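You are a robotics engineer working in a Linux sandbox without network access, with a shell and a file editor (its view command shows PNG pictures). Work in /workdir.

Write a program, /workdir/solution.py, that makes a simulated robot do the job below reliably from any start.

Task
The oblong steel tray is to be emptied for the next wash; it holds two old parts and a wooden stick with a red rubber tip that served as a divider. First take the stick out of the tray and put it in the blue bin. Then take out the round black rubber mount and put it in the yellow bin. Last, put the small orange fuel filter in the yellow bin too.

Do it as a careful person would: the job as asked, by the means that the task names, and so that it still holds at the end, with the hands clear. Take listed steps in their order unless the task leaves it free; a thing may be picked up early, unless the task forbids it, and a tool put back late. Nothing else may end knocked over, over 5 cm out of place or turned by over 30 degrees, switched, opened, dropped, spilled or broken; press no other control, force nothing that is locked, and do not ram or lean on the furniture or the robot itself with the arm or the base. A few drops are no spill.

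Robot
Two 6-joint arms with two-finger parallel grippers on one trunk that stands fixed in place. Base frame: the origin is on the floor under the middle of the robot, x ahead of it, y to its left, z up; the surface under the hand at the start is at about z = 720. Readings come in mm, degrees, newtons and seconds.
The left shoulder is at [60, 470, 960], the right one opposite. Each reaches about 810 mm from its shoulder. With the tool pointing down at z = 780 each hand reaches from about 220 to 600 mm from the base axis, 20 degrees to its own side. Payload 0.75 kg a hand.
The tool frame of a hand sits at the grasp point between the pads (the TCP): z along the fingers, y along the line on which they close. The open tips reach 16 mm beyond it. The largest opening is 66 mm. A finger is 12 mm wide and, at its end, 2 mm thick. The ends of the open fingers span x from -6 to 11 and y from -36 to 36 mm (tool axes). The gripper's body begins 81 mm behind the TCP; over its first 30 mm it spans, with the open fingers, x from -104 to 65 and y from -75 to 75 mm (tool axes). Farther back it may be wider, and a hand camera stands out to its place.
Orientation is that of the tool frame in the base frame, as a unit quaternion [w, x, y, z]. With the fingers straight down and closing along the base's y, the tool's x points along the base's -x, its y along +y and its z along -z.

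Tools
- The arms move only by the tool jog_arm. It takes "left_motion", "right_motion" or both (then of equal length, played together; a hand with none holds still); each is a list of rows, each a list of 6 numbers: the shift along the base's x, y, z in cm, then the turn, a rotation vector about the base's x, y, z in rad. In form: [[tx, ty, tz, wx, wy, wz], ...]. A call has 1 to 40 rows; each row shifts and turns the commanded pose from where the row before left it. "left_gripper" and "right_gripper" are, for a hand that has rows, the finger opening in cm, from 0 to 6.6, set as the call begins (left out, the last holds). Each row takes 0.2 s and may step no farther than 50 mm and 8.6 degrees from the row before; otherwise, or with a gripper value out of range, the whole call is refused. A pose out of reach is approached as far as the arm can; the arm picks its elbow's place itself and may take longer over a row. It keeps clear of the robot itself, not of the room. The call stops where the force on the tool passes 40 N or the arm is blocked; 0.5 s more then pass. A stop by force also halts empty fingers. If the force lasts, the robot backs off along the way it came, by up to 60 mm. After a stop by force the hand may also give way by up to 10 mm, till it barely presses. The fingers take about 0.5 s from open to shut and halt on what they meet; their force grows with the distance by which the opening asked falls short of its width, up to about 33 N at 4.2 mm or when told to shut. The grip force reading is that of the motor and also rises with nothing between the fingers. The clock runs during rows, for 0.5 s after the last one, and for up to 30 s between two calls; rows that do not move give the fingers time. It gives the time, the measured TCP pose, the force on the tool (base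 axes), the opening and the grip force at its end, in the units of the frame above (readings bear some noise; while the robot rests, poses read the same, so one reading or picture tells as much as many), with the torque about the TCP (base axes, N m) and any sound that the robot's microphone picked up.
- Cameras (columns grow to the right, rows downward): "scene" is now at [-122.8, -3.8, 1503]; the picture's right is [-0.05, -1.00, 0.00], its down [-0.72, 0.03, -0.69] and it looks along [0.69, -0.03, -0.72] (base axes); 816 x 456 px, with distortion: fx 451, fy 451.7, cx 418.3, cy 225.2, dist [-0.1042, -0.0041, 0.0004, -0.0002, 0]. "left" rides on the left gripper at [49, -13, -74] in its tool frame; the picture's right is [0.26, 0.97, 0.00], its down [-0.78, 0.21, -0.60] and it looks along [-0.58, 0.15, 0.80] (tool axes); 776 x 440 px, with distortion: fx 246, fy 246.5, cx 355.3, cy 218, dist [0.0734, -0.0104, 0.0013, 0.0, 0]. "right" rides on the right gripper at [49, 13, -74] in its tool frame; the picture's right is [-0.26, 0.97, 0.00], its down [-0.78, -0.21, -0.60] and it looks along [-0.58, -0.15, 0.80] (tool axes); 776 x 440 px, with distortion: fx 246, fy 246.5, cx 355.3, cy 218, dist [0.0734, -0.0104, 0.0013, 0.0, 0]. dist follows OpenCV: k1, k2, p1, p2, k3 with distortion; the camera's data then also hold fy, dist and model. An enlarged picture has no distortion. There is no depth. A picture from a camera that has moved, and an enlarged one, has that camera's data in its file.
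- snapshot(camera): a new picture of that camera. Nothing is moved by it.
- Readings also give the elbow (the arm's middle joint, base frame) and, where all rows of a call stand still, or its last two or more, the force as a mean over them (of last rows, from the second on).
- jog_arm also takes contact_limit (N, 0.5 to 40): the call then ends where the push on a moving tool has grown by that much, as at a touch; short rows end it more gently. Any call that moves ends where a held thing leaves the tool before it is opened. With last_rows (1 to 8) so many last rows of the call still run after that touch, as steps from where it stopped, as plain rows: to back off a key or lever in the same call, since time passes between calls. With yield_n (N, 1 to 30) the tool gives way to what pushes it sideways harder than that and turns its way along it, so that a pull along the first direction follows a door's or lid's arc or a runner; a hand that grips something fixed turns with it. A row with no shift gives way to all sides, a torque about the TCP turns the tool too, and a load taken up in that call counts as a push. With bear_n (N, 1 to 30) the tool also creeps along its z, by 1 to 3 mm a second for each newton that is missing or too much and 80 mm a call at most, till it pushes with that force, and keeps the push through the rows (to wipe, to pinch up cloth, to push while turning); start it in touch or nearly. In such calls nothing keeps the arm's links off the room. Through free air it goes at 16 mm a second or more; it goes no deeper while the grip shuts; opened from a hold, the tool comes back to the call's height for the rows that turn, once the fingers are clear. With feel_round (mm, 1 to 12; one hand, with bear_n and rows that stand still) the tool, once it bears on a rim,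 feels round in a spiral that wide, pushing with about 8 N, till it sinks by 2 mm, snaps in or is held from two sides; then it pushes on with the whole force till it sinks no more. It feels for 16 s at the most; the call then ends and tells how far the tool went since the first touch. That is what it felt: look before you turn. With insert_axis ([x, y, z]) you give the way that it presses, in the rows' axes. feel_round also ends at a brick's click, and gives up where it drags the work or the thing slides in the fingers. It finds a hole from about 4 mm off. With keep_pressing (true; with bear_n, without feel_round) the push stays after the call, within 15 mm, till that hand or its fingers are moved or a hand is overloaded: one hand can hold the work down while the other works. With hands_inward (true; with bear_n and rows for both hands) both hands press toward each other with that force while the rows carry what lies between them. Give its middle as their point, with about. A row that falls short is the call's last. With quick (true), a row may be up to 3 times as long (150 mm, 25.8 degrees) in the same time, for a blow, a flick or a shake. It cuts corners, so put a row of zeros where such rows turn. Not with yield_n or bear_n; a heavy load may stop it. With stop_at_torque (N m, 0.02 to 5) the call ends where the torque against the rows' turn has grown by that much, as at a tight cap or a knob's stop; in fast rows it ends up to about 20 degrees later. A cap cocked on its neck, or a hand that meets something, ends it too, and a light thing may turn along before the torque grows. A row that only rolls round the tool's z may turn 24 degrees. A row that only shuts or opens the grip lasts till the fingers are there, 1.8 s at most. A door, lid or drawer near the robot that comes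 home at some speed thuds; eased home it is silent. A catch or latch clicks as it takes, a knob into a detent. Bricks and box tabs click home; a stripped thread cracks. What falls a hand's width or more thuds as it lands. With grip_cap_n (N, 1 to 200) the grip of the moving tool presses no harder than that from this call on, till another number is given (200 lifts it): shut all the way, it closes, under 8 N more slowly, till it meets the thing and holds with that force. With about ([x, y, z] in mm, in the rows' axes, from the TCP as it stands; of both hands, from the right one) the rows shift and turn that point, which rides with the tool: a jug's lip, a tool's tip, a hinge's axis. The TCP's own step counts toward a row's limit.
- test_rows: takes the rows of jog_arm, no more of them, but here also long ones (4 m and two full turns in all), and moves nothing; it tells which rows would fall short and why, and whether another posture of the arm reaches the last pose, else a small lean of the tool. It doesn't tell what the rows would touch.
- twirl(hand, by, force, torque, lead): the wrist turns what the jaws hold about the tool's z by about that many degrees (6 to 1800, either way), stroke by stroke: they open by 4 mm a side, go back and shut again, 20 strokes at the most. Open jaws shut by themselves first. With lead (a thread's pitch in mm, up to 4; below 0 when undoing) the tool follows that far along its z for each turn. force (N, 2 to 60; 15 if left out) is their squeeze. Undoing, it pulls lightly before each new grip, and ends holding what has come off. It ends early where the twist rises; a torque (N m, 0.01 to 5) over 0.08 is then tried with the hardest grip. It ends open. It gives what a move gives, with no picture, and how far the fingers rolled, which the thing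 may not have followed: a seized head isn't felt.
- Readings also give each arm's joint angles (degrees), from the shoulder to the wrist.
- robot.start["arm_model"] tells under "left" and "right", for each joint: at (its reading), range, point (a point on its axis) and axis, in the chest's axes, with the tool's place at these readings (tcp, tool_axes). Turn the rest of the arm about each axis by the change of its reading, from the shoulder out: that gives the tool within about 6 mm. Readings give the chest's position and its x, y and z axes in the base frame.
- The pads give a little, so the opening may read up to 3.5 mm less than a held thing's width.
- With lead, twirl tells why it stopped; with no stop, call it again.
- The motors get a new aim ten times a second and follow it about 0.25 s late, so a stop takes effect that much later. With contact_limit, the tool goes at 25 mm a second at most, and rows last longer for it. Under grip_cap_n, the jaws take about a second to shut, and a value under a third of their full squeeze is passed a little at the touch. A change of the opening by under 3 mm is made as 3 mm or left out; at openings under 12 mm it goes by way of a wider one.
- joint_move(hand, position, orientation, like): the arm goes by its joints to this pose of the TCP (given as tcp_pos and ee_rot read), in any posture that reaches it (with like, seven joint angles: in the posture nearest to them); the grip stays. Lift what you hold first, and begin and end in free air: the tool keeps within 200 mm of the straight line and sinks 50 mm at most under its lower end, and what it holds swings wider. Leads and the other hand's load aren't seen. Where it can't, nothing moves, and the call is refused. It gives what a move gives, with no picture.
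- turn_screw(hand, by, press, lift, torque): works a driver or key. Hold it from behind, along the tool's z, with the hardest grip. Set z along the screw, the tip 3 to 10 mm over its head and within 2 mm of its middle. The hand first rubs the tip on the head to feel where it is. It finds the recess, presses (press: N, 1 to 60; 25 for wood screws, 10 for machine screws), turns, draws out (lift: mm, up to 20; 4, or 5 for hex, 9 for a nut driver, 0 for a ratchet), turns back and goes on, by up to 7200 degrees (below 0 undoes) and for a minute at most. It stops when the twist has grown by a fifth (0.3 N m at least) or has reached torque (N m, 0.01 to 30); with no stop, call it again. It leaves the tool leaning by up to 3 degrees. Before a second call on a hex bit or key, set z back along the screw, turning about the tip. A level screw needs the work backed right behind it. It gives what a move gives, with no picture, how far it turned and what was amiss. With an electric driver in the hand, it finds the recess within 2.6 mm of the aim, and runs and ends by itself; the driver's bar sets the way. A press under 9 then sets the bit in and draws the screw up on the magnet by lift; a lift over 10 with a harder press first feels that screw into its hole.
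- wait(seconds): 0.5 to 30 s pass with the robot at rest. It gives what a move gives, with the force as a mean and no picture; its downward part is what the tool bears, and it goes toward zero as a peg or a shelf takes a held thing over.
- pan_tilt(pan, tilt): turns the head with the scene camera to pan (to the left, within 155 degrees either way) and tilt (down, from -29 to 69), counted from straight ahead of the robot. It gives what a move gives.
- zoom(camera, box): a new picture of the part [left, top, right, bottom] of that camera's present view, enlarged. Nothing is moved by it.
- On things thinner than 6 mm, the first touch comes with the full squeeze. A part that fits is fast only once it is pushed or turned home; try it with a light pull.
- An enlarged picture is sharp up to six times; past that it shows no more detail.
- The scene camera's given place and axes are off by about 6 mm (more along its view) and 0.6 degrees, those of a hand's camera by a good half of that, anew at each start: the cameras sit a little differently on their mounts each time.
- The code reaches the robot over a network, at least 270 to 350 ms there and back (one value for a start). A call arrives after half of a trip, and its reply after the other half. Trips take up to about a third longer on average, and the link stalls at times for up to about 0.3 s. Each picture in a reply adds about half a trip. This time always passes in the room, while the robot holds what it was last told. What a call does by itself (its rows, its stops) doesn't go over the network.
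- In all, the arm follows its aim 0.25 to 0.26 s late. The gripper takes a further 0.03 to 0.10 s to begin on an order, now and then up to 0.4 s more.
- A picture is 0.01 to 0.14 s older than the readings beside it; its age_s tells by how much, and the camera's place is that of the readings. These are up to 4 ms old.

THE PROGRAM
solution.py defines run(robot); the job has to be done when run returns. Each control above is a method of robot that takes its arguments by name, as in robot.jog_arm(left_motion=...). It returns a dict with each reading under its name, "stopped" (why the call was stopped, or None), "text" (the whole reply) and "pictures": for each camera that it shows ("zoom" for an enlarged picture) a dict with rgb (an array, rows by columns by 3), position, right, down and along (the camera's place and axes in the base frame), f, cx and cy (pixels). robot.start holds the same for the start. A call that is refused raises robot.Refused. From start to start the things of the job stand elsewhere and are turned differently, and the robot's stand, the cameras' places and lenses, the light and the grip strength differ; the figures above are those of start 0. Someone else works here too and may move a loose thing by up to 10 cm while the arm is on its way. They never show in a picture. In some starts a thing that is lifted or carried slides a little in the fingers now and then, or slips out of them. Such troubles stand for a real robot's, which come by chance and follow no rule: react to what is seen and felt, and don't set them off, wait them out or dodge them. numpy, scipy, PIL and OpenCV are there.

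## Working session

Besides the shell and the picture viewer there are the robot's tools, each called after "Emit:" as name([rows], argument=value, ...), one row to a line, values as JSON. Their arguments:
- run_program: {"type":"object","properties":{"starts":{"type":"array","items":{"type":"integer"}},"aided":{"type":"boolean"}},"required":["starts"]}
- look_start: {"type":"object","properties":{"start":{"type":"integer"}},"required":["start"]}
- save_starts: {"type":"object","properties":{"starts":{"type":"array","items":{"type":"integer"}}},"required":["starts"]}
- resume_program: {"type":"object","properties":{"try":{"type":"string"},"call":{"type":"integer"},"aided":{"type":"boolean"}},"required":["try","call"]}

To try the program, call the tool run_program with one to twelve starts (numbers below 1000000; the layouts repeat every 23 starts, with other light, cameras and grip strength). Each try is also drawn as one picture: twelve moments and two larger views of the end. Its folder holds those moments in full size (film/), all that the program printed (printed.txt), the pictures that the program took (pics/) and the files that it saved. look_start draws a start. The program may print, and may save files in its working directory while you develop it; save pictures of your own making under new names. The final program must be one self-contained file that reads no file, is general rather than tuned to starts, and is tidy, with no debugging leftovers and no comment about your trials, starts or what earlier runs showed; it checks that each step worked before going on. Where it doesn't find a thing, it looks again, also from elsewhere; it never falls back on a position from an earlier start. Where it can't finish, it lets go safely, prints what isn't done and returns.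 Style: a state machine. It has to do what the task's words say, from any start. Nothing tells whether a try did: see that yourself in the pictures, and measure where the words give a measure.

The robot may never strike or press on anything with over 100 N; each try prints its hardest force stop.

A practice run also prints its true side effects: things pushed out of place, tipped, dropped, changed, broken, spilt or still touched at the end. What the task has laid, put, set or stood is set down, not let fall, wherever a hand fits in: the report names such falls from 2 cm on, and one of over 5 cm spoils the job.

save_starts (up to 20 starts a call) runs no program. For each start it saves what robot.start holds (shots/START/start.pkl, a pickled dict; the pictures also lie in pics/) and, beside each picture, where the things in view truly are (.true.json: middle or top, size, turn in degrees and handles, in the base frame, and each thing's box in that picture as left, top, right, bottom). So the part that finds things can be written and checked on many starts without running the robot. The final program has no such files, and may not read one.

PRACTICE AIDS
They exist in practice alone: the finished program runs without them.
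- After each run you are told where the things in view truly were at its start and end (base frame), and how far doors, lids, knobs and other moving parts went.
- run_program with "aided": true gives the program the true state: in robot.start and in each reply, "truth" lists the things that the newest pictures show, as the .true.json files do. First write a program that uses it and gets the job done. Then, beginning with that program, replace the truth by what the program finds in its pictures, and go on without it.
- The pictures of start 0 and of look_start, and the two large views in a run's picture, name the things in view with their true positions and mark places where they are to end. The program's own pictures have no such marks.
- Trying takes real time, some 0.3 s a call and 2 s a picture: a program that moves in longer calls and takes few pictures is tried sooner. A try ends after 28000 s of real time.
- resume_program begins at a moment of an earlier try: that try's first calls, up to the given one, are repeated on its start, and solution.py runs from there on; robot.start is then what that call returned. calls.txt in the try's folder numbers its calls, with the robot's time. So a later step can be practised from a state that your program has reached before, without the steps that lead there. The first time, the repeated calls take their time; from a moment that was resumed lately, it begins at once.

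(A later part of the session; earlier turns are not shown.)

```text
carry 32.6 cmd [472.  92. 831.] p [475.8  88.8 844.7] F [2.8, -2.4, 4.8] o 0.0 22.2 [([517.0, 84.0, 733.0], -90.0, 91)] None []
carry 34.2 cmd [472.  92. 781.] p [475.4  88.9 795.3] F [4.3, -2.9, 3.9] o 0.0 21.7 [([517.0, 84.0, 733.0], -90.0, 91)] None []
open 37.0 cmd [472.  92. 781.] p [475.1  89.4 794.7] F [-11.3, 11.2, -1.3] o 39.9 0.0 [([517.0, 84.0, 733.0], -90.0, 91)] None []
up 39.3 cmd [472.  92. 971.] p [477.   87.9 981.2] F [-8.2, 7.2, -1.0] o 39.9 0.1 [([517.0, 84.0, 733.0], -90.0, 91)] None []

start 3: the program ran to its end; ended at 37 s after 25 calls; force stops 0; side effects: none; picture: runs/005_start3/film.png
truly, at the start (base frame, mm): lapping stick middle [467.0, 84.0, 733.0], turned -90.0 degrees; parts bin middle [399.0, -193.0, 782.0], turned -118.0 degrees; rubber engine mount middle [471.0, 21.0, 744.0], turned -90.0 degrees; parts bin middle [457.0, 411.0, 782.0], turned 122.0 degrees; orange fuel filter middle [387.0, 29.0, 733.0], turned -90.0 degrees; steel wash tray middle [420.0, 60.0, 741.0], turned -90.0 degrees
truly, at the end (base frame, mm): lapping stick middle [467.0, 84.0, 733.0], turned -90.0 degrees; parts bin middle [399.0, -193.0, 782.0], turned -118.0 degrees; rubber engine mount middle [512.0, 36.0, 744.0], turned -95.0 degrees; parts bin middle [457.0, 411.0, 782.0], turned 122.0 degrees; orange fuel filter middle [387.0, 29.0, 734.0], turned -90.0 degrees; steel wash tray middle [420.0, 60.0, 741.0], turned -90.0 degrees; T-handle scraper middle [782.0, 99.0, 914.0], turned 177.0 degrees; cream-handled pick middle [785.0, 73.0, 913.0], turned -6.0 degrees; split pin middle [677.0, 155.0, 721.0], turned -152.0 degrees; cylinder head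 middle [800.0, 233.0, 960.0], turned -90.0 degrees; narrow oily rag middle [767.0, -104.0, 901.0], its own corners [[691.0, -115.0, 887.0], [762.0, -181.0, 896.0], [837.0, -97.0, 921.0], [763.0, -31.0, 916.0]], 76% lying open; low wooden stool middle [832.0, 193.0, 815.0], turned -90.0 degrees; small rag middle [748.0, -203.0, 898.0], its own corners [[687.0, -173.0, 891.0], [709.0, -247.0, 877.0], [809.0, -234.0, 909.0], [790.0, -155.0, 901.0]], 79% lying open
cmd [427.  87. 950.] p [421.2  90.9 947. ] F [-16.1, 15.6, -5.3] o 50.0 0.0 [([467.0, 84.0, 733.0], -90.0, 91)] None []
near 10.9 cmd [427.  87. 790.] p [423.6  91.4 790.8] F [4.4, -3.4, 5.2] o 50.0 0.1 [([467.0, 84.0, 733.0], -90.0, 91)] None []
near 12.6 cmd [427.  87. 775.] p [423.5  91.4 775.2] F [-1.0, -0.2, 5.0] o 50.0 0.0 [([467.0, 84.0, 733.0], -90.0, 91)] None []
contact 14.1 cmd [427.  87. 775.] p [422.6  92.6 767.4] F [4.5, -5.0, -2.5] o 50.0 0.1 [([467.0, 84.0, 733.0], -90.0, 91)] stopped in row 3 (left hand): the force on the tool changed by as much as was asked; the commanded pose now lies on the row's line, as far along as the tool got ["stopped in row 3 (left hand): the force on the tool changed by as much as was asked; the commanded pose now lies on the row's line, as far along as the tool got"]
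still 15.9 cmd [427.  87. 775.] p [420.9  93.9 767.6] F [-2.7, 3.9, -1.9] o 50.0 0.0 [([467.0, 84.0, 733.0], -90.0, 91)] None []
closed 17.8 cmd [421.  94. 768.] p [420.2  94.4 768.2] F [-8.9, 10.8, -0.6] o 0.0 23.3 [([467.0, 84.0, 733.0], -90.0, 91)] None []
lift 19.3 cmd [421.  94. 788.] p [417.6  97.5 773.9] F [-1.1, 2.4, -9.5] o 0.0 23.1 [([467.0, 84.0, 733.0], -90.0, 91)] None []
lift 20.5 cmd [421.  94. 828.] p [420.   94.4 814.4] F [-1.8, 1.8, -8.8] o 0.0 22.8 [([467.0, 84.0, 733.0], -90.0, 91)] None []
lift 22.3 cmd [421.  94. 928.] p [424.3  89.7 913.6] F [-1.2, 1.7, -9.3] o 0.0 23.4 [([467.0, 84.0, 733.0], -90.0, 91)] None []
carry 24.4 cmd [341.  94. 928.] p [345.3  88.3 921.1] F [13.7, -17.3, -0.7] o 0.0 23.2 [([467.0, 84.0, 733.0], -90.0, 91)] None []
carry 26.2 cmd [341. 194. 928.] p [341.9 187.6 930.3] F [11.7, -12.6, 1.1] o 0.0 23.4 [([467.0, 84.0, 733.0], -90.0, 91)] None []
carry 27.8 cmd [421. 194. 928.] p [420.3 190.1 938.7] F [-14.9, 10.7, -3.5] o 0.0 23.1 [([467.0, 84.0, 733.0], -90.0, 91)] None []
carry 29.7 cmd [421.  94. 928.] p [423.4  92.1 936.7] F [-17.3, 19.0, -5.9] o 0.0 22.6 [([467.0, 84.0, 733.0], -90.0, 91)] None []
carry 31.5 cmd [421.  94. 828.] p [424.5  89.4 842.2] F [4.1, -3.8, 6.1] o 0.0 23.2 [([467.0, 84.0, 733.0], -90.0, 91)] None []
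carry 32.9 cmd [421.  94. 778.] p [423.5  90.6 792. ] F [3.3, -2.1, 4.7] o 0.0 23.3 [([467.0, 84.0, 733.0], -90.0, 91)] None []
open 35.0 cmd [421.  94. 778.] p [423.3  90.6 789.7] F [4.4, -3.3, 4.6] o 40.0 0.0 [([467.0, 84.0, 733.0], -90.0, 91)] None []
up 37.2 cmd [421.  94. 968.] p [423.3  89.7 953.8] F [-1.0, 1.5, -8.7] o 40.0 0.0 [([467.0, 84.0, 733.0], -90.0, 91)] None []

start 4: the program ran to its end; ended at 37 s after 25 calls; force stops 0; side effects: none; picture: runs/005_start4/film.png
truly, at the start (base frame, mm): lapping stick middle [467.0, 84.0, 733.0], turned -90.0 degrees; parts bin middle [386.0, -285.0, 782.0], turned -147.0 degrees; rubber engine mount middle [471.0, 21.0, 744.0], turned -90.0 degrees; parts bin middle [338.0, 312.0, 782.0], turned 173.0 degrees; orange fuel filter middle [387.0, 29.0, 733.0], turned -90.0 degrees; steel wash tray middle [420.0, 60.0, 741.0], turned -90.0 degrees; T-handle scraper middle [782.0, 99.0, 914.0], turned 177.0 degrees; cylinder head middle [800.0, 233.0, 960.0], turned -90.0 degrees; cream-handled pick middle [785.0, 73.0, 913.0], turned -6.0 degrees; split pin middle [677.0, 155.0, 721.0], turned -152.0 degrees; small rag middle [748.0, -203.0, 898.0], its own corners [[687.0, -173.0, 891.0], [709.0, -247.0, 877.0], [809.0, -234.0, 909.0], [790.0, -155.0, 901.0]], 79% lying open; narrow oily rag middle [767.0, -104.0, 901.0], its own corners [[691.0, -115.0, 887.0], [762.0, -181.0, 896.0], [837.0, -97.0, 921.0], [763.0, -31.0, 916.0]], 76% lying open
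truly, at the end (base frame, mm): lapping stick middle [467.0, 84.0, 733.0], turned -90.0 degrees; parts bin middle [386.0, -285.0, 782.0], turned -147.0 degrees; rubber engine mount middle [471.0, 21.0, 744.0], turned -90.0 degrees; parts bin middle [338.0, 312.0, 782.0], turned 173.0 degrees; orange fuel filter middle [387.0, 29.0, 733.0], turned -90.0 degrees; steel wash tray middle [420.0, 60.0, 741.0], turned -90.0 degrees; T-handle scraper middle [782.0, 99.0, 914.0], turned 177.0 degrees; cream-handled pick middle [785.0, 73.0, 913.0], turned -6.0 degrees; cylinder head middle [800.0, 233.0, 960.0], turned -90.0 degrees; narrow oily rag middle [767.0, -104.0, 901.0], its own corners [[691.0, -115.0, 887.0], [762.0, -181.0, 896.0], [837.0, -97.0, 921.0], [763.0, -31.0, 916.0]], 76% lying open; low wooden stool middle [832.0, 193.0, 815.0], turned -90.0 degrees; small rag middle [748.0, -203.0, 898.0], its own corners [[687.0, -173.0, 891.0], [709.0, -247.0, 877.0], [809.0, -234.0, 909.0], [790.0, -155.0, 901.0]], 79% lying open
above 7.5 cmd [427.  87. 950.] p [426.7  89.5 950.8] F [-16.3, 16.6, -5.7] o 50.0 0.0 [([467.0, 84.0, 733.0], -90.0, 91)] None []
near 9.7 cmd [427.  87. 790.] p [427.7  88.6 795.7] F [2.4, -1.7, 6.0] o 50.0 0.2 [([467.0, 84.0, 733.0], -90.0, 91)] None []
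near 11.4 cmd [427.  87. 775.] p [427.5  88.9 780.2] F [3.3, -1.5, 5.5] o 50.0 0.1 [([467.0, 84.0, 733.0], -90.0, 91)] None []
bear 14.2 cmd [427.  87. 775.] p [427.1  89.  763.3] F [1.9, -0.6, 5.1] o 50.0 0.1 [([467.0, 84.0, 733.0], -90.0, 91)] None []
still 16.1 cmd [427.  87. 775.] p [426.8  89.1 762.4] F [1.1, -1.1, 5.0] o 50.0 0.0 [([467.0, 84.0, 733.0], -90.0, 91)] None []
closed 17.9 cmd [427.  89. 762.] p [426.8  89.1 761.5] F [3.1, -2.2, 4.4] o 0.0 26.3 [([467.0, 84.0, 733.0], -90.0, 91)] None []
lift 19.4 cmd [427.  89. 782.] p [421.5  94.  761.1] F [7.7, -6.8, -9.0] o 0.0 25.4 [([467.0, 84.0, 733.0], -90.0, 91)] None []
lift 20.6 cmd [427.  89. 822.] p [420.8  94.6 796.8] F [0.8, 0.1, -8.8] o 0.0 25.8 [([467.0, 84.0, 733.0], -90.0, 91)] None []
lift 22.4 cmd [427.  89. 922.] p [423.5  90.6 896.3] F [0.9, -0.4, -8.7] o 0.0 26.3 [([467.0, 84.0, 733.0], -90.0, 91)] None []
carry 24.5 cmd [347.  89. 922.] p [347.4  89.5 904.8] F [13.1, -17.2, -0.7] o 0.0 25.6 [([467.0, 84.0, 733.0], -90.0, 91)] None []
carry 26.3 cmd [347. 189. 922.] p [345.8 188.  909.9] F [11.4, -12.0, -1.4] o 0.0 26.1 [([467.0, 84.0, 733.0], -90.0, 91)] None []
carry 27.9 cmd [427. 189. 922.] p [425.2 187.6 919.4] F [-12.9, 10.2, -3.0] o 0.0 25.7 [([467.0, 84.0, 733.0], -90.0, 91)] None []
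carry 29.8 cmd [427.  89. 922.] p [426.3  89.2 918.1] F [-14.8, 15.8, -3.1] o 0.0 25.6 [([467.0, 84.0, 733.0], -90.0, 91)] None []
carry 31.6 cmd [427.  89. 822.] p [426.4  88.6 824.3] F [2.7, -2.0, 4.5] o 0.0 25.8 [([467.0, 84.0, 733.0], -90.0, 91)] None []
carry 33.0 cmd [427.  89. 772.] p [426.2  89.  773.6] F [2.8, -0.9, 6.1] o 0.0 25.7 [([467.0, 84.0, 733.0], -90.0, 91)] None []
open 35.1 cmd [427.  89. 772.] p [425.1  89.8 771.3] F [-1.2, 1.9, 4.2] o 40.0 0.1 [([467.0, 84.0, 733.0], -90.0, 91)] None []
up 37.3 cmd [427.  89. 962.] p [424.7  89.2 936.2] F [0.6, -1.0, -8.4] o 40.0 0.1 [([467.0, 84.0, 733.0], -90.0, 91)] None []

start 5: the program ran to its end; ended at 40 s after 25 calls; force stops 0; side effects: none; picture: runs/005_start5/film.png
truly, at the start (base frame, mm): lapping stick middle [517.0, 84.0, 733.0], turned -90.0 degrees; parts bin middle [416.0, -207.0, 782.0], turned 178.0 degrees; rubber engine mount middle [521.0, 21.0, 744.0], turned -90.0 degrees; parts bin middle [530.0, 280.0, 782.0], turned 81.0 degrees; orange fuel filter middle [437.0, 29.0, 733.0], turned -90.0 degrees; steel wash tray middle [470.0, 60.0, 741.0], turned -90.0 degrees
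truly, at the end (base frame, mm): lapping stick middle [517.0, 84.0, 733.0], turned -90.0 degrees; parts bin middle [416.0, -207.0, 782.0], turned 178.0 degrees; rubber engine mount middle [521.0, 21.0, 744.0], turned -90.0 degrees; parts bin middle [530.0, 280.0, 782.0], turned 81.0 degrees; orange fuel filter middle [437.0, 29.0, 733.0], turned -90.0 degrees; steel wash tray middle [470.0, 60.0, 741.0], turned -90.0 degrees; T-handle scraper middle [832.0, 99.0, 914.0], turned 177.0 degrees; cream-handled pick middle [835.0, 73.0, 913.0], turned -6.0 degrees; cylinder head middle [850.0, 233.0, 960.0], turned -90.0 degrees; narrow oily rag middle [817.0, -104.0, 901.0], its own corners [[741.0, -115.0, 887.0], [812.0, -181.0, 896.0], [887.0, -97.0, 921.0], [813.0, -31.0, 916.0]], 76% lying open; low wooden stool middle [882.0, 193.0, 815.0], turned -90.0 degrees; small rag middle [798.0, -204.0, 898.0], its own corners [[737.0, -173.0, 891.0], [759.0, -247.0, 877.0], [859.0, -234.0, 909.0], [840.0, -155.0, 901.0]], 79% lying open
above 7.9 cmd [477.  87. 950.] p [476.4  89.3 948.2] F [0.7, -0.8, 2.2] o 50.0 0.1 [([517.0, 84.0, 733.0], -90.0, 91)] None []
near 10.2 cmd [477.  87. 790.] p [475.   90.9 793.5] F [3.6, -3.4, 4.6] o 50.0 0.1 [([517.0, 84.0, 733.0], -90.0, 91)] None []
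near 12.1 cmd [477.  87. 775.] p [474.7  90.9 778.1] F [-0.6, 2.1, 5.1] o 50.0 0.1 [([517.0, 84.0, 733.0], -90.0, 91)] None []
bear 14.9 cmd [477.  87. 775.] p [474.6  90.4 759.7] F [-0.7, 1.4, 4.1] o 50.0 0.0 [([517.0, 84.0, 733.0], -90.0, 91)] None []
still 16.8 cmd [477.  87. 775.] p [474.3  90.7 757.7] F [-1.0, 1.6, 4.6] o 50.0 0.1 [([517.0, 84.0, 733.0], -90.0, 91)] None []
closed 19.2 cmd [474.  91. 758.] p [474.2  90.7 757.3] F [-10.3, 8.7, 3.0] o 0.0 23.0 [([517.0, 84.0, 733.0], -90.0, 91)] None []
lift 20.7 cmd [474.  91. 778.] p [469.2  95.1 758. ] F [-8.8, 7.5, -4.5] o 0.0 23.0 [([517.0, 84.0, 733.0], -90.0, 91)] None []
lift 21.9 cmd [474.  91. 818.] p [469.6  94.6 791.5] F [-3.5, 2.6, -7.6] o 0.0 23.2 [([517.0, 84.0, 733.0], -90.0, 91)] None []
lift 23.8 cmd [474.  91. 918.] p [472.9  91.3 889.6] F [-2.1, 2.0, -8.5] o 0.0 23.1 [([517.0, 84.0, 733.0], -90.0, 91)] None []
carry 25.9 cmd [394.  91. 918.] p [396.7  90.8 900.4] F [17.4, -19.4, 0.7] o 0.0 23.3 [([517.0, 84.0, 733.0], -90.0, 91)] None []
carry 27.8 cmd [394. 191. 918.] p [392.5 188.1 906.3] F [14.5, -12.7, -1.2] o 0.0 23.3 [([517.0, 84.0, 733.0], -90.0, 91)] None []
carry 29.4 cmd [474. 191. 918.] p [471.2 189.4 916.5] F [-18.3, 10.7, -4.0] o 0.0 22.9 [([517.0, 84.0, 733.0], -90.0, 91)] None []
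carry 31.3 cmd [474.  91. 918.] p [475.1  91.8 914.7] F [-23.3, 20.7, -5.3] o 0.0 22.9 [([517.0, 84.0, 733.0], -90.0, 91)] None []
carry 33.1 cmd [474.  91. 818.] p [476.1  90.3 821.3] F [5.4, -4.0, 5.7] o 0.0 23.2 [([517.0, 84.0, 733.0], -90.0, 91)] None []
carry 34.5 cmd [474.  91. 768.] p [475.7  89.5 770.6] F [5.8, -4.2, 4.3] o 0.0 22.8 [([517.0, 84.0, 733.0], -90.0, 91)] None []
open 37.5 cmd [474.  91. 768.] p [475.4  90.1 768.8] F [-3.0, 3.3, -0.9] o 40.0 0.1 [([517.0, 84.0, 733.0], -90.0, 91)] None []
up 39.8 cmd [474.  91. 958.] p [475.9  88.5 943.1] F [-16.1, 14.6, -7.8] o 40.0 0.1 [([517.0, 84.0, 733.0], -90.0, 91)] None []

start 6: the program ran to its end; ended at 40 s after 25 calls; force stops 0; side effects: none; picture: runs/005_start6/film.png
truly, at the start (base frame, mm): lapping stick middle [467.0, 84.0, 733.0], turned -90.0 degrees; parts bin middle [321.0, -268.0, 782.0], turned -164.0 degrees; rubber engine mount middle [471.0, 21.0, 744.0], turned -90.0 degrees; parts bin middle [515.0, 322.0, 782.0], turned 131.0 degrees; orange fuel filter middle [387.0, 29.0, 733.0], turned -90.0 degrees; steel wash tray middle [420.0, 60.0, 741.0], turned -90.0 degrees; T-handle scraper middle [782.0, 99.0, 914.0], turned 177.0 degrees; cylinder head middle [800.0, 233.0, 960.0], turned -90.0 degrees; small rag middle [748.0, -203.0, 898.0], its own corners [[687.0, -173.0, 891.0], [709.0, -247.0, 877.0], [809.0, -234.0, 909.0], [790.0, -155.0, 901.0]], 79% lying open; narrow oily rag middle [767.0, -104.0, 901.0], its own corners [[691.0, -115.0, 887.0], [762.0, -181.0, 896.0], [837.0, -97.0, 921.0], [763.0, -31.0, 916.0]], 76% lying open
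truly, at the end (base frame, mm): lapping stick middle [467.0, 84.0, 733.0], turned -90.0 degrees; parts bin middle [321.0, -268.0, 782.0], turned -164.0 degrees; rubber engine mount middle [471.0, 21.0, 744.0], turned -90.0 degrees; parts bin middle [431.0, 321.0, 783.0], turned 131.0 degrees; orange fuel filter middle [387.0, 29.0, 733.0], turned -90.0 degrees; steel wash tray middle [420.0, 60.0, 741.0], turned -90.0 degrees; T-handle scraper middle [782.0, 99.0, 914.0], turned 177.0 degrees; cream-handled pick middle [785.0, 73.0, 913.0], turned -6.0 degrees; cylinder head middle [800.0, 233.0, 960.0], turned -90.0 degrees; narrow oily rag middle [767.0, -104.0, 901.0], its own corners [[691.0, -115.0, 887.0], [762.0, -181.0, 896.0], [837.0, -97.0, 921.0], [763.0, -31.0, 916.0]], 76% lying open; low wooden stool middle [832.0, 193.0, 815.0], turned -90.0 degrees; small rag middle [748.0, -203.0, 898.0], its own corners [[687.0, -173.0, 891.0], [709.0, -247.0, 877.0], [809.0, -234.0, 909.0], [790.0, -155.0, 901.0]], 79% lying open
above 7.8 cmd [427.  87. 950.] p [426.3  91.5 948.6] F [-16.1, 17.7, -5.4] o 49.9 0.0 [([467.0, 84.0, 733.0], -90.0, 91)] None []
near 10.0 cmd [427.  87. 790.] p [426.   89.6 794.2] F [4.0, -3.3, 4.5] o 49.9 0.0 [([467.0, 84.0, 733.0], -90.0, 91)] None []
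near 11.9 cmd [427.  87. 775.] p [426.   89.1 777.7] F [2.0, -0.8, 4.7] o 49.9 0.0 [([467.0, 84.0, 733.0], -90.0, 91)] None []
bear 14.8 cmd [427.  87. 775.] p [425.8  89.  761.5] F [2.5, -1.6, 4.3] o 49.9 0.1 [([467.0, 84.0, 733.0], -90.0, 91)] None []
still 16.9 cmd [427.  87. 775.] p [425.7  89.  760.9] F [1.0, -0.7, 5.4] o 49.9 0.0 [([467.0, 84.0, 733.0], -90.0, 91)] None []
closed 18.8 cmd [426.  89. 761.] p [425.3  88.9 759.3] F [-1.2, 2.7, 4.1] o 0.0 24.5 [([467.0, 84.0, 733.0], -90.0, 91)] None []
lift 20.4 cmd [426.  89. 781.] p [420.4  93.5 759.3] F [2.0, -0.4, -6.7] o 0.0 24.1 [([467.0, 84.0, 733.0], -90.0, 91)] None []
lift 21.7 cmd [426.  89. 821.] p [419.7  93.6 794.8] F [-1.4, 3.0, -8.0] o 0.0 23.6 [([467.0, 84.0, 733.0], -90.0, 91)] None []
lift 23.6 cmd [426.  89. 921.] p [422.5  89.5 895.3] F [-1.3, 0.7, -8.4] o 0.0 24.6 [([467.0, 84.0, 733.0], -90.0, 91)] None []
carry 25.8 cmd [346.  89. 921.] p [346.5  88.4 903.3] F [12.2, -15.9, 0.3] o 0.0 23.9 [([467.0, 84.0, 733.0], -90.0, 91)] None []
carry 27.7 cmd [346. 189. 921.] p [344.8 187.2 911. ] F [10.3, -12.4, -0.4] o 0.0 24.4 [([467.0, 84.0, 733.0], -90.0, 91)] None []
carry 29.4 cmd [426. 189. 921.] p [423.3 188.8 918.8] F [-13.5, 9.9, -1.4] o 0.0 24.5 [([467.0, 84.0, 733.0], -90.0, 91)] None []
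carry 31.3 cmd [426.  89. 921.] p [424.6  89.8 918. ] F [-15.9, 16.8, -3.3] o 0.0 23.9 [([467.0, 84.0, 733.0], -90.0, 91)] None []
carry 33.1 cmd [426.  89. 821.] p [427.2  88.4 822.3] F [4.5, -3.3, 5.5] o 0.0 24.1 [([467.0, 84.0, 733.0], -90.0, 91)] None []
carry 34.6 cmd [426.  89. 771.] p [426.2  89.4 771.4] F [3.7, -3.2, 4.8] o 0.0 23.9 [([467.0, 84.0, 733.0], -90.0, 91)] None []
open 37.2 cmd [426.  89. 771.] p [426.2  89.5 770.9] F [-6.2, 7.6, -1.5] o 40.0 0.0 [([467.0, 84.0, 733.0], -90.0, 91)] None []
up 39.5 cmd [426.  89. 961.] p [425.1  88.  933.7] F [-0.8, 0.2, -8.2] o 40.0 0.0 [([467.0, 84.0, 733.0], -90.0, 91)] None []

start 7: the program ran to its end; ended at 39 s after 25 calls; force stops 0; side effects: none; picture: runs/005_start7/film.png
truly, at the start (base frame, mm): lapping stick middle [517.0, 84.0, 733.0], turned -90.0 degrees; parts bin middle [509.0, -255.0, 782.0], turned 132.0 degrees; rubber engine mount middle [521.0, 21.0, 744.0], turned -90.0 degrees; parts bin middle [358.0, 277.0, 782.0], turned 109.0 degrees; orange fuel filter middle [437.0, 29.0, 733.0], turned -90.0 degrees; steel wash tray middle [470.0, 60.0, 741.0], turned -90.0 degrees
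truly, at the end (base frame, mm): lapping stick middle [518.0, 89.0, 733.0], turned -85.0 degrees; parts bin middle [509.0, -255.0, 782.0], turned 132.0 degrees; rubber engine mount middle [521.0, 21.0, 744.0], turned -90.0 degrees; parts bin middle [358.0, 277.0, 782.0], turned 109.0 degrees; orange fuel filter middle [437.0, 29.0, 734.0], turned -90.0 degrees; steel wash tray middle [470.0, 60.0, 741.0], turned -90.0 degrees; T-handle scraper middle [832.0, 99.0, 914.0], turned 177.0 degrees; cream-handled pick middle [835.0, 73.0, 913.0], turned -6.0 degrees; cylinder head middle [850.0, 233.0, 960.0], turned -90.0 degrees; narrow oily rag middle [817.0, -104.0, 901.0], its own corners [[741.0, -115.0, 887.0], [812.0, -181.0, 896.0], [887.0, -97.0, 921.0], [813.0, -31.0, 916.0]], 76% lying open; low wooden stool middle [882.0, 193.0, 815.0], turned -90.0 degrees; small rag middle [798.0, -204.0, 898.0], its own corners [[737.0, -173.0, 891.0], [759.0, -247.0, 877.0], [859.0, -234.0, 909.0], [840.0, -155.0, 901.0]], 79% lying open
50.] p [474.4  86.9 950.5] F [-23.5, 21.0, -7.3] o 50.1 0.1 [([517.0, 84.0, 733.0], -90.0, 91)] None []
near 9.8 cmd [477.  87. 790.] p [475.7  86.9 793.7] F [5.2, -3.7, 4.7] o 50.1 0.0 [([517.0, 84.0, 733.0], -90.0, 91)] None []
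near 11.6 cmd [477.  87. 775.] p [475.3  87.4 778.8] F [5.4, -3.9, 5.4] o 50.1 0.0 [([517.0, 84.0, 733.0], -90.0, 91)] None []
contact 14.9 cmd [477.  87. 775.] p [474.1  88.6 739.9] F [-11.7, 12.2, 1.0] o 50.1 0.0 [([517.0, 84.0, 733.0], -90.0, 91)] stopped in row 12 (left hand): the force on the tool changed by as much as was asked; the commanded pose now lies on the row's line, as far along as the tool got ["stopped in row 12 (left hand): the force on the tool changed by as much as was asked; the commanded pose now lies on the row's line, as far along as the tool got"]
still 16.9 cmd [477.  87. 775.] p [474.3  88.4 740.2] F [-9.8, 10.0, 0.9] o 50.1 0.2 [([517.0, 84.0, 733.0], -90.0, 91)] None []
closed 18.8 cmd [474.  88. 740.] p [474.3  88.7 740.7] F [-12.7, 11.2, 1.3] o 12.9 33.3 [([517.0, 93.0, 733.0], -86.0, 91)] None []
lift 20.6 cmd [474.  88. 760.] p [470.3  92.1 742.7] F [15.2, -12.7, -8.1] o 12.9 33.5 [([512.0, 96.0, 734.0], -85.0, 92)] None []
lift 21.8 cmd [474.  88. 800.] p [470.6  92.1 780.3] F [-1.4, 2.6, -7.9] o 12.9 32.5 [([512.0, 95.0, 772.0], -86.0, 92)] None []
lift 23.7 cmd [474.  88. 900.] p [475.5  87.5 878.5] F [-2.3, 2.2, -8.3] o 12.9 32.8 [([517.0, 90.0, 870.0], -86.0, 92)] None []
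carry 25.9 cmd [394.  88. 900.] p [398.6  86.2 889.9] F [17.2, -18.9, -1.9] o 12.9 32.8 [([439.0, 89.0, 881.0], -86.0, 92)] None []
carry 27.8 cmd [394. 188. 900.] p [396.3 183.  895.9] F [14.2, -13.4, -1.3] o 12.9 33.1 [([437.0, 186.0, 887.0], -86.0, 91)] None []
carry 29.5 cmd [474. 188. 900.] p [475.9 185.6 906.4] F [-17.3, 11.6, -2.9] o 12.9 33.2 [([517.0, 188.0, 899.0], -87.0, 90)] None []
carry 31.4 cmd [474.  88. 900.] p [477.1  87.4 905. ] F [-21.3, 21.8, -4.7] o 12.9 33.0 [([519.0, 90.0, 897.0], -87.0, 91)] None []
carry 33.2 cmd [474.  88. 800.] p [477.2  85.7 810.7] F [3.9, -3.4, 4.3] o 12.9 33.0 [([519.0, 89.0, 804.0], -86.0, 90)] None []
carry 34.7 cmd [474.  88. 750.] p [476.6  85.8 760. ] F [2.5, -2.6, 4.5] o 12.9 33.2 [([519.0, 90.0, 753.0], -86.0, 90)] None []
open 36.9 cmd [474.  88. 750.] p [476.3  86.  758.6] F [5.9, -5.0, 4.1] o 39.9 0.1 [([518.0, 89.0, 733.0], -85.0, 91)] None []
up 39.3 cmd [474.  88. 940.] p [477.1  85.4 924.7] F [-6.5, 6.1, -7.3] o 39.9 0.1 [([518.0, 89.0, 733.0], -85.0, 91)] None []

start 8: the program ran to its end; ended at 38 s after 25 calls; force stops 0; side effects: none; picture: runs/005_start8/film.png
truly, at the start (base frame, mm): lapping stick middle [467.0, 34.0, 733.0], turned -90.0 degrees; parts bin middle [396.0, -235.0, 782.0], turned -105.0 degrees; rubber engine mount middle [471.0, -29.0, 744.0], turned -90.0 degrees; parts bin middle [433.0, 290.0, 782.0], turned 70.0 degrees; orange fuel filter middle [387.0, -21.0, 733.0], turned -90.0 degrees; steel wash tray middle [420.0, 10.0, 741.0], turned -90.0 degrees
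truly, at the end (base frame, mm): lapping stick middle [467.0, 44.0, 733.0], turned -87.0 degrees; parts bin middle [396.0, -235.0, 782.0], turned -105.0 degrees; rubber engine mount middle [471.0, -29.0, 744.0], turned -90.0 degrees; parts bin middle [433.0, 290.0, 782.0], turned 70.0 degrees; orange fuel filter middle [387.0, -21.0, 733.0], turned -90.0 degrees; steel wash tray middle [420.0, 10.0, 741.0], turned -90.0 degrees; cylinder head middle [800.0, 183.0, 960.0], turned -90.0 degrees; narrow oily rag middle [767.0, -154.0, 901.0], its own corners [[691.0, -165.0, 887.0], [762.0, -231.0, 896.0], [837.0, -147.0, 921.0], [763.0, -81.0, 916.0]], 76% lying open; low wooden stool middle [832.0, 143.0, 815.0], turned -90.0 degrees; small rag middle [748.0, -253.0, 898.0], its own corners [[687.0, -223.0, 891.0], [709.0, -297.0, 877.0], [809.0, -284.0, 909.0], [790.0, -205.0, 901.0]], 79% lying open
above 7.4 cmd [427.  37. 950.] p [423.5  42.1 950.2] F [-22.8, 25.5, -8.9] o 50.0 0.1 [([467.0, 34.0, 733.0], -90.0, 91)] None []
near 9.7 cmd [427.  37. 790.] p [424.5  39.2 795.4] F [4.8, -4.9, 5.7] o 50.0 0.0 [([467.0, 34.0, 733.0], -90.0, 91)] None []
near 11.4 cmd [427.  37. 775.] p [423.8  40.  778.1] F [-6.0, 7.2, 4.9] o 50.0 0.1 [([467.0, 34.0, 733.0], -90.0, 91)] None []
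bear 14.2 cmd [427.  37. 775.] p [423.7  39.5 758.9] F [-7.4, 7.8, 4.9] o 50.0 0.0 [([467.0, 34.0, 733.0], -90.0, 91)] None []
still 16.1 cmd [427.  37. 775.] p [423.7  39.5 758.6] F [-6.5, 7.7, 3.9] o 50.0 0.0 [([467.0, 34.0, 733.0], -90.0, 91)] None []
closed 18.1 cmd [424.  40. 759.] p [424.   37.2 760.1] F [-2.4, 2.0, 5.1] o 0.0 22.9 [([467.0, 40.0, 733.0], -88.0, 91)] None []
lift 19.6 cmd [424.  40. 779.] p [421.5  43.4 760.4] F [6.7, -8.1, -5.8] o 0.0 22.7 [([467.0, 43.0, 733.0], -87.0, 91)] None []
lift 20.8 cmd [424.  40. 819.] p [419.7  46.4 791.8] F [-2.4, 3.3, -7.7] o 0.0 22.8 [([467.0, 44.0, 733.0], -87.0, 91)] None []
lift 22.7 cmd [424.  40. 919.] p [423.8  42.4 890.5] F [-3.2, 5.0, -8.4] o 0.0 23.4 [([467.0, 44.0, 733.0], -87.0, 91)] None []
carry 24.8 cmd [344.  40. 919.] p [344.6  38.4 900. ] F [15.8, -23.0, 0.1] o 0.0 22.9 [([467.0, 44.0, 733.0], -87.0, 91)] None []
carry 26.6 cmd [344. 140. 919.] p [343.7 138.1 907.2] F [13.6, -15.2, -0.7] o 0.0 23.1 [([467.0, 44.0, 733.0], -87.0, 91)] None []
carry 28.3 cmd [424. 140. 919.] p [421.5 140.1 917. ] F [-15.2, 13.1, -4.0] o 0.0 22.9 [([467.0, 44.0, 733.0], -87.0, 91)] None []
carry 30.1 cmd [424.  40. 919.] p [422.9  41.2 915.9] F [-20.8, 24.3, -5.7] o 0.0 22.9 [([467.0, 44.0, 733.0], -87.0, 91)] None []
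carry 31.9 cmd [424.  40. 819.] p [424.8  37.1 821.2] F [4.2, -6.6, 4.5] o 0.0 23.4 [([467.0, 44.0, 733.0], -87.0, 91)] None []
carry 33.4 cmd [424.  40. 769.] p [424.   39.1 771.3] F [4.7, -6.1, 5.2] o 0.0 22.9 [([467.0, 44.0, 733.0], -87.0, 91)] None []
open 35.5 cmd [424.  40. 769.] p [424.   39.8 770. ] F [2.7, -3.9, 4.8] o 40.0 0.0 [([467.0, 44.0, 733.0], -87.0, 91)] None []
up 37.8 cmd [424.  40. 959.] p [424.   40.8 948.1] F [-17.7, 20.7, -7.4] o 40.0 0.0 [([467.0, 44.0, 733.0], -87.0, 91)] None []

start 9: the program ran to its end; ended at 40 s after 25 calls; force stops 0; side effects: none; picture: runs/005_start9/film.png
truly, at the start (base frame, mm): lapping stick middle [517.0, 134.0, 733.0], turned -90.0 degrees; parts bin middle [476.0, -246.0, 782.0], turned 2.0 degrees; rubber engine mount middle [521.0, 71.0, 744.0], turned -90.0 degrees; parts bin middle [443.0, 330.0, 782.0], turned 85.0 degrees; orange fuel filter middle [437.0, 79.0, 733.0], turned -90.0 degrees; steel wash tray middle [470.0, 110.0, 741.0], turned -90.0 degrees
truly, at the end (base frame, mm): lapping stick middle [517.0, 134.0, 733.0], turned -90.0 degrees; parts bin middle [476.0, -246.0, 782.0], turned 2.0 degrees; rubber engine mount middle [521.0, 71.0, 744.0], turned -90.0 degrees; parts bin middle [443.0, 330.0, 782.0], turned 85.0 degrees; orange fuel filter middle [437.0, 79.0, 733.0], turned -90.0 degrees; steel wash tray middle [470.0, 110.0, 741.0], turned -90.0 degrees; T-handle scraper middle [832.0, 149.0, 914.0], turned 177.0 degrees; cream-handled pick middle [835.0, 123.0, 913.0], turned -6.0 degrees; cylinder head middle [850.0, 283.0, 960.0], turned -90.0 degrees; narrow oily rag middle [817.0, -54.0, 901.0], its own corners [[741.0, -65.0, 887.0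], [812.0, -131.0, 896.0], [887.0, -47.0, 921.0], [813.0, 19.0, 916.0]], 76% lying open; low wooden stool middle [882.0, 243.0, 815.0], turned -90.0 degrees; small rag middle [798.0, -153.0, 898.0], its own corners [[737.0, -123.0, 891.0], [759.0, -197.0, 877.0], [859.0, -184.0, 909.0], [840.0, -105.0, 901.0]], 79% lying open
above 7.9 cmd [477. 137. 950.] p [474.  140.2 947. ] F [-22.0, 16.7, -6.1] o 50.0 0.1 [([517.0, 134.0, 733.0], -90.0, 91)] None []
near 10.2 cmd [477. 137. 790.] p [476.8 139.  793.5] F [-0.2, -1.5, 4.8] o 50.0 0.0 [([517.0, 134.0, 733.0], -90.0, 91)] None []
near 12.0 cmd [477. 137. 775.] p [477.  139.2 778.2] F [5.9, -4.9, 5.2] o 50.0 0.0 [([517.0, 134.0, 733.0], -90.0, 91)] None []
bear 14.9 cmd [477. 137. 775.] p [477.  139.3 761.5] F [4.1, -2.8, 4.5] o 50.0 0.1 [([517.0, 134.0, 733.0], -90.0, 91)] None []
still 16.9 cmd [477. 137. 775.] p [476.6 139.6 761.1] F [1.9, -1.2, 4.3] o 50.0 0.1 [([517.0, 134.0, 733.0], -90.0, 91)] None []
closed 19.0 cmd [477. 140. 761.] p [476.5 139.6 760.4] F [-1.8, 0.7, 4.3] o 0.0 17.3 [([517.0, 134.0, 733.0], -90.0, 91)] None []
lift 20.6 cmd [477. 140. 781.] p [471.9 143.5 760. ] F [4.3, -3.9, -6.5] o 0.0 17.0 [([517.0, 134.0, 733.0], -90.0, 91)] None []
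lift 21.8 cmd [477. 140. 821.] p [471.  144.6 795.2] F [-3.3, 3.6, -7.6] o 0.0 17.3 [([517.0, 134.0, 733.0], -90.0, 91)] None []
lift 23.7 cmd [477. 140. 921.] p [474.6 141.7 895.8] F [-3.6, 1.7, -8.1] o 0.0 17.7 [([517.0, 134.0, 733.0], -90.0, 91)] None []
carry 25.9 cmd [397. 140. 921.] p [398.1 139.5 904.8] F [15.6, -14.3, 0.6] o 0.0 17.1 [([517.0, 134.0, 733.0], -90.0, 91)] None []
carry 27.8 cmd [397. 240. 921.] p [397.8 238.1 910.5] F [14.5, -10.7, -0.2] o 0.0 17.3 [([517.0, 134.0, 733.0], -90.0, 91)] None []
carry 29.4 cmd [477. 240. 921.] p [474.8 241.7 917.6] F [-16.3, 8.5, -3.1] o 0.0 17.8 [([517.0, 134.0, 733.0], -90.0, 91)] None []
carry 31.3 cmd [477. 140. 921.] p [476.7 140.8 915. ] F [-20.2, 15.7, -4.2] o 0.0 17.0 [([517.0, 134.0, 733.0], -90.0, 91)] None []
carry 33.2 cmd [477. 140. 821.] p [478.5 137.4 822.3] F [5.2, -3.9, 4.4] o 0.0 17.4 [([517.0, 134.0, 733.0], -90.0, 91)] None []
carry 34.7 cmd [477. 140. 771.] p [477.1 138.4 771.4] F [5.8, -3.2, 4.7] o 0.0 17.5 [([517.0, 134.0, 733.0], -90.0, 91)] None []
open 37.1 cmd [477. 140. 771.] p [477.3 139.1 769.6] F [6.3, -5.6, 4.2] o 40.0 0.1 [([517.0, 134.0, 733.0], -90.0, 91)] None []
up 39.4 cmd [477. 140. 961.] p [475.9 140.5 934.6] F [-3.5, 1.8, -9.4] o 40.0 0.1 [([517.0, 134.0, 733.0], -90.0, 91)] None []

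start 10: the program ran to its end; ended at 39 s after 25 calls; force stops 0; side effects: none; picture: runs/005_start10/film.png
truly, at the start (base frame, mm): lapping stick middle [467.0, 84.0, 733.0], turned -90.0 degrees; parts bin middle [351.0, -266.0, 782.0], turned -157.0 degrees; rubber engine mount middle [471.0, 21.0, 744.0], turned -90.0 degrees; parts bin middle [425.0, 409.0, 782.0], turned -63.0 degrees; orange fuel filter middle [387.0, 29.0, 733.0], turned -90.0 degrees; steel wash tray middle [420.0, 60.0, 741.0], turned -90.0 degrees; T-handle scraper middle [782.0, 99.0, 914.0], turned 177.0 degrees; cylinder head middle [800.0, 233.0, 960.0], turned -90.0 degrees
truly, at the end (base frame, mm): lapping stick middle [467.0, 95.0, 733.0], turned -86.0 degrees; parts bin middle [351.0, -266.0, 782.0], turned -157.0 degrees; rubber engine mount middle [471.0, 21.0, 744.0], turned -90.0 degrees; parts bin middle [425.0, 409.0, 782.0], turned -63.0 degrees; orange fuel filter middle [387.0, 29.0, 733.0], turned -90.0 degrees; steel wash tray middle [420.0, 60.0, 741.0], turned -90.0 degrees; T-handle scraper middle [782.0, 99.0, 914.0], turned 177.0 degrees; cream-handled pick middle [785.0, 73.0, 913.0], turned -6.0 degrees; cylinder head middle [800.0, 233.0, 960.0], turned -90.0 degrees; narrow oily rag middle [767.0, -104.0, 901.0], its own corners [[691.0, -115.0, 887.0], [762.0, -181.0, 896.0], [837.0, -97.0, 921.0], [763.0, -31.0, 916.0]], 76% lying open; low wooden stool middle [832.0, 193.0, 815.0], turned -90.0 degrees; small rag middle [748.0, -203.0, 898.0], its own corners [[687.0, -173.0, 891.0], [709.0, -247.0, 877.0], [809.0, -234.0, 909.0], [790.0, -155.0, 901.0]], 79% lying open
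 cmd [427.  87. 950.] p [423.   90.5 948.6] F [-17.3, 19.2, -6.1] o 50.0 0.1 [([467.0, 84.0, 733.0], -90.0, 91)] None []
near 10.1 cmd [427.  87. 790.] p [424.2  88.  795.9] F [3.3, -2.7, 5.9] o 50.0 0.0 [([467.0, 84.0, 733.0], -90.0, 91)] None []
near 11.9 cmd [427.  87. 775.] p [424.3  88.1 781.4] F [3.6, -3.2, 4.8] o 50.0 0.0 [([467.0, 84.0, 733.0], -90.0, 91)] None []
contact 14.1 cmd [427.  87. 775.] p [422.6  89.9 755.2] F [4.9, -5.5, -3.8] o 50.0 0.1 [([467.0, 84.0, 733.0], -90.0, 91)] stopped in row 7 (left hand): the force on the tool changed by as much as was asked; the commanded pose now lies on the row's line, as far along as the tool got ["stopped in row 7 (left hand): the force on the tool changed by as much as was asked; the commanded pose now lies on the row's line, as far along as the tool got"]
still 16.2 cmd [427.  87. 775.] p [421.6  91.2 755.5] F [4.0, -3.6, -5.2] o 50.0 0.1 [([467.0, 84.0, 733.0], -90.0, 91)] None []
closed 18.1 cmd [422.  91. 756.] p [422.3  91.1 757.8] F [10.2, -11.8, -1.4] o 0.0 19.7 [([467.0, 95.0, 733.0], -86.0, 91)] None []
lift 19.7 cmd [422.  91. 776.] p [419.5  93.9 765.8] F [3.9, -4.8, -8.8] o 0.0 20.0 [([467.0, 95.0, 733.0], -86.0, 91)] None []
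lift 21.0 cmd [422.  91. 816.] p [419.5  94.2 804.7] F [-2.7, 2.7, -8.6] o 0.0 20.2 [([467.0, 95.0, 733.0], -86.0, 91)] None []
lift 22.9 cmd [422.  91. 916.] p [423.9  89.8 905.3] F [-2.4, 3.5, -8.9] o 0.0 19.9 [([467.0, 95.0, 733.0], -86.0, 91)] None []
carry 25.1 cmd [342.  91. 916.] p [346.7  87.  911.8] F [13.8, -17.9, 0.7] o 0.0 19.7 [([467.0, 95.0, 733.0], -86.0, 91)] None []
carry 27.0 cmd [342. 191. 916.] p [345.6 186.2 917.2] F [12.8, -12.8, -0.5] o 0.0 19.8 [([467.0, 95.0, 733.0], -86.0, 91)] None []
carry 28.7 cmd [422. 191. 916.] p [422.2 190.7 925.3] F [-15.0, 9.9, -4.3] o 0.0 20.0 [([467.0, 95.0, 733.0], -86.0, 91)] None []
carry 30.6 cmd [422.  91. 916.] p [423.8  90.7 923.4] F [-16.4, 17.9, -4.9] o 0.0 20.2 [([467.0, 95.0, 733.0], -86.0, 91)] None []
carry 32.5 cmd [422.  91. 816.] p [425.4  88.2 830.5] F [2.4, -3.0, 4.3] o 0.0 20.6 [([467.0, 95.0, 733.0], -86.0, 91)] None []
carry 34.0 cmd [422.  91. 766.] p [425.2  88.2 778.8] F [3.0, -4.3, 4.6] o 0.0 19.7 [([467.0, 95.0, 733.0], -86.0, 91)] None []
open 36.2 cmd [422.  91. 766.] p [424.7  88.8 776.5] F [4.2, -4.7, 4.8] o 40.0 0.1 [([467.0, 95.0, 733.0], -86.0, 91)] None []
up 38.6 cmd [422.  91. 956.] p [425.9  88.6 946. ] F [-3.1, 3.2, -8.8] o 40.0 0.0 [([467.0, 95.0, 733.0], -86.0, 91)] None []

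start 11: the program ran to its end; ended at 39 s after 25 calls; force stops 0; side effects: none; picture: runs/005_start11/film.png
truly, at the start (base frame, mm): lapping stick middle [467.0, 84.0, 733.0], turned -90.0 degrees; parts bin middle [474.0, -204.0, 782.0], turned -69.0 degrees; rubber engine mount middle [471.0, 21.0, 744.0], turned -90.0 degrees; parts bin middle [367.0, 312.0, 782.0], turned -103.0 degrees; orange fuel filter middle [387.0, 29.0, 733.0], turned -90.0 degrees; steel wash tray middle [420.0, 60.0, 741.0], turned -90.0 degrees; T-handle scraper middle [782.0, 99.0, 914.0], turned 177.0 degrees; small rag middle [748.0, -203.0, 898.0], its own corners [[687.0, -173.0, 891.0], [709.0, -247.0, 877.0], [809.0, -234.0, 909.0], [790.0, -155.0, 901.0]], 79% lying open; narrow oily rag middle [767.0, -104.0, 901.0], its own corners [[691.0, -115.0, 887.0], [762.0, -181.0, 896.0], [837.0, -97.0, 921.0], [763.0, -31.0, 916.0]], 76% lying open
truly, at the end (base frame, mm): lapping stick middle [467.0, 84.0, 733.0], turned -90.0 degrees; parts bin middle [474.0, -204.0, 782.0], turned -69.0 degrees; rubber engine mount middle [471.0, 21.0, 744.0], turned -90.0 degrees; parts bin middle [367.0, 312.0, 782.0], turned -103.0 degrees; orange fuel filter middle [387.0, 29.0, 733.0], turned -90.0 degrees; steel wash tray middle [420.0, 60.0, 741.0], turned -90.0 degrees; T-handle scraper middle [782.0, 99.0, 914.0], turned 177.0 degrees; cream-handled pick middle [785.0, 73.0, 913.0], turned -6.0 degrees; cylinder head middle [800.0, 233.0, 960.0], turned -90.0 degrees; narrow oily rag middle [767.0, -104.0, 901.0], its own corners [[691.0, -115.0, 887.0], [762.0, -181.0, 896.0], [837.0, -97.0, 921.0], [763.0, -31.0, 916.0]], 76% lying open;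 low wooden stool middle [832.0, 193.0, 815.0], turned -90.0 degrees; small rag middle [748.0, -203.0, 898.0], its own corners [[687.0, -173.0, 891.0], [709.0, -247.0, 877.0], [809.0, -234.0, 909.0], [790.0, -155.0, 901.0]], 79% lying open
above 7.4 cmd [427.  87. 950.] p [423.   87.6 950.8] F [-19.1, 19.3, -7.1] o 50.1 0.1 [([467.0, 84.0, 733.0], -90.0, 91)] None []
near 9.7 cmd [427.  87. 790.] p [425.7  87.4 795.3] F [4.9, -4.1, 6.0] o 50.1 0.2 [([467.0, 84.0, 733.0], -90.0, 91)] None []
near 11.5 cmd [427.  87. 775.] p [425.3  87.4 780.5] F [3.4, -4.6, 5.6] o 50.1 0.0 [([467.0, 84.0, 733.0], -90.0, 91)] None []
bear 14.4 cmd [427.  87. 775.] p [425.4  87.6 763.2] F [2.2, -2.2, 4.3] o 50.1 0.1 [([467.0, 84.0, 733.0], -90.0, 91)] None []
still 16.4 cmd [427.  87. 775.] p [425.1  88.  762.4] F [2.1, -1.7, 4.2] o 50.1 0.1 [([467.0, 84.0, 733.0], -90.0, 91)] None []
closed 18.5 cmd [425.  88. 762.] p [425.   88.  761.8] F [4.5, -4.0, 3.7] o 0.0 23.2 [([467.0, 84.0, 733.0], -90.0, 91)] None []
lift 20.1 cmd [425.  88. 782.] p [420.2  93.2 761.6] F [5.7, -5.7, -6.9] o 0.0 23.7 [([467.0, 84.0, 733.0], -90.0, 91)] None []
lift 21.4 cmd [425.  88. 822.] p [419.1  94.5 795.8] F [-2.9, 2.5, -8.4] o 0.0 23.7 [([467.0, 84.0, 733.0], -90.0, 91)] None []
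lift 23.2 cmd [425.  88. 922.] p [423.1  91.1 896.5] F [-2.5, 3.5, -8.2] o 0.0 23.7 [([467.0, 84.0, 733.0], -90.0, 91)] None []
carry 25.5 cmd [345.  88. 922.] p [348.   89.7 904.8] F [13.0, -17.6, -1.2] o 0.0 24.2 [([467.0, 84.0, 733.0], -90.0, 91)] None []
carry 27.4 cmd [345. 188. 922.] p [344.9 185.  911.6] F [12.1, -13.0, 0.3] o 0.0 23.1 [([467.0, 84.0, 733.0], -90.0, 91)] None []
carry 29.1 cmd [425. 188. 922.] p [421.3 189.7 918.9] F [-15.0, 11.1, -3.1] o 0.0 23.9 [([467.0, 84.0, 733.0], -90.0, 91)] None []
carry 31.0 cmd [425.  88. 922.] p [424.   92.7 918.2] F [-16.7, 19.0, -5.6] o 0.0 23.9 [([467.0, 84.0, 733.0], -90.0, 91)] None []
carry 32.9 cmd [425.  88. 822.] p [427.1  88.1 824.5] F [4.7, -3.6, 6.4] o 0.0 23.5 [([467.0, 84.0, 733.0], -90.0, 91)] None []
carry 34.3 cmd [425.  88. 772.] p [426.9  88.4 774.1] F [4.9, -3.9, 5.4] o 0.0 23.3 [([467.0, 84.0, 733.0], -90.0, 91)] None []
open 37.1 cmd [425.  88. 772.] p [426.   89.  773.4] F [-6.0, 7.3, 0.2] o 39.9 0.1 [([467.0, 84.0, 733.0], -90.0, 91)] None []
up 39.3 cmd [425.  88. 962.] p [423.8  90.5 934.8] F [-2.4, 3.5, -8.6] o 39.9 0.0 [([467.0, 84.0, 733.0], -90.0, 91)] None []
```

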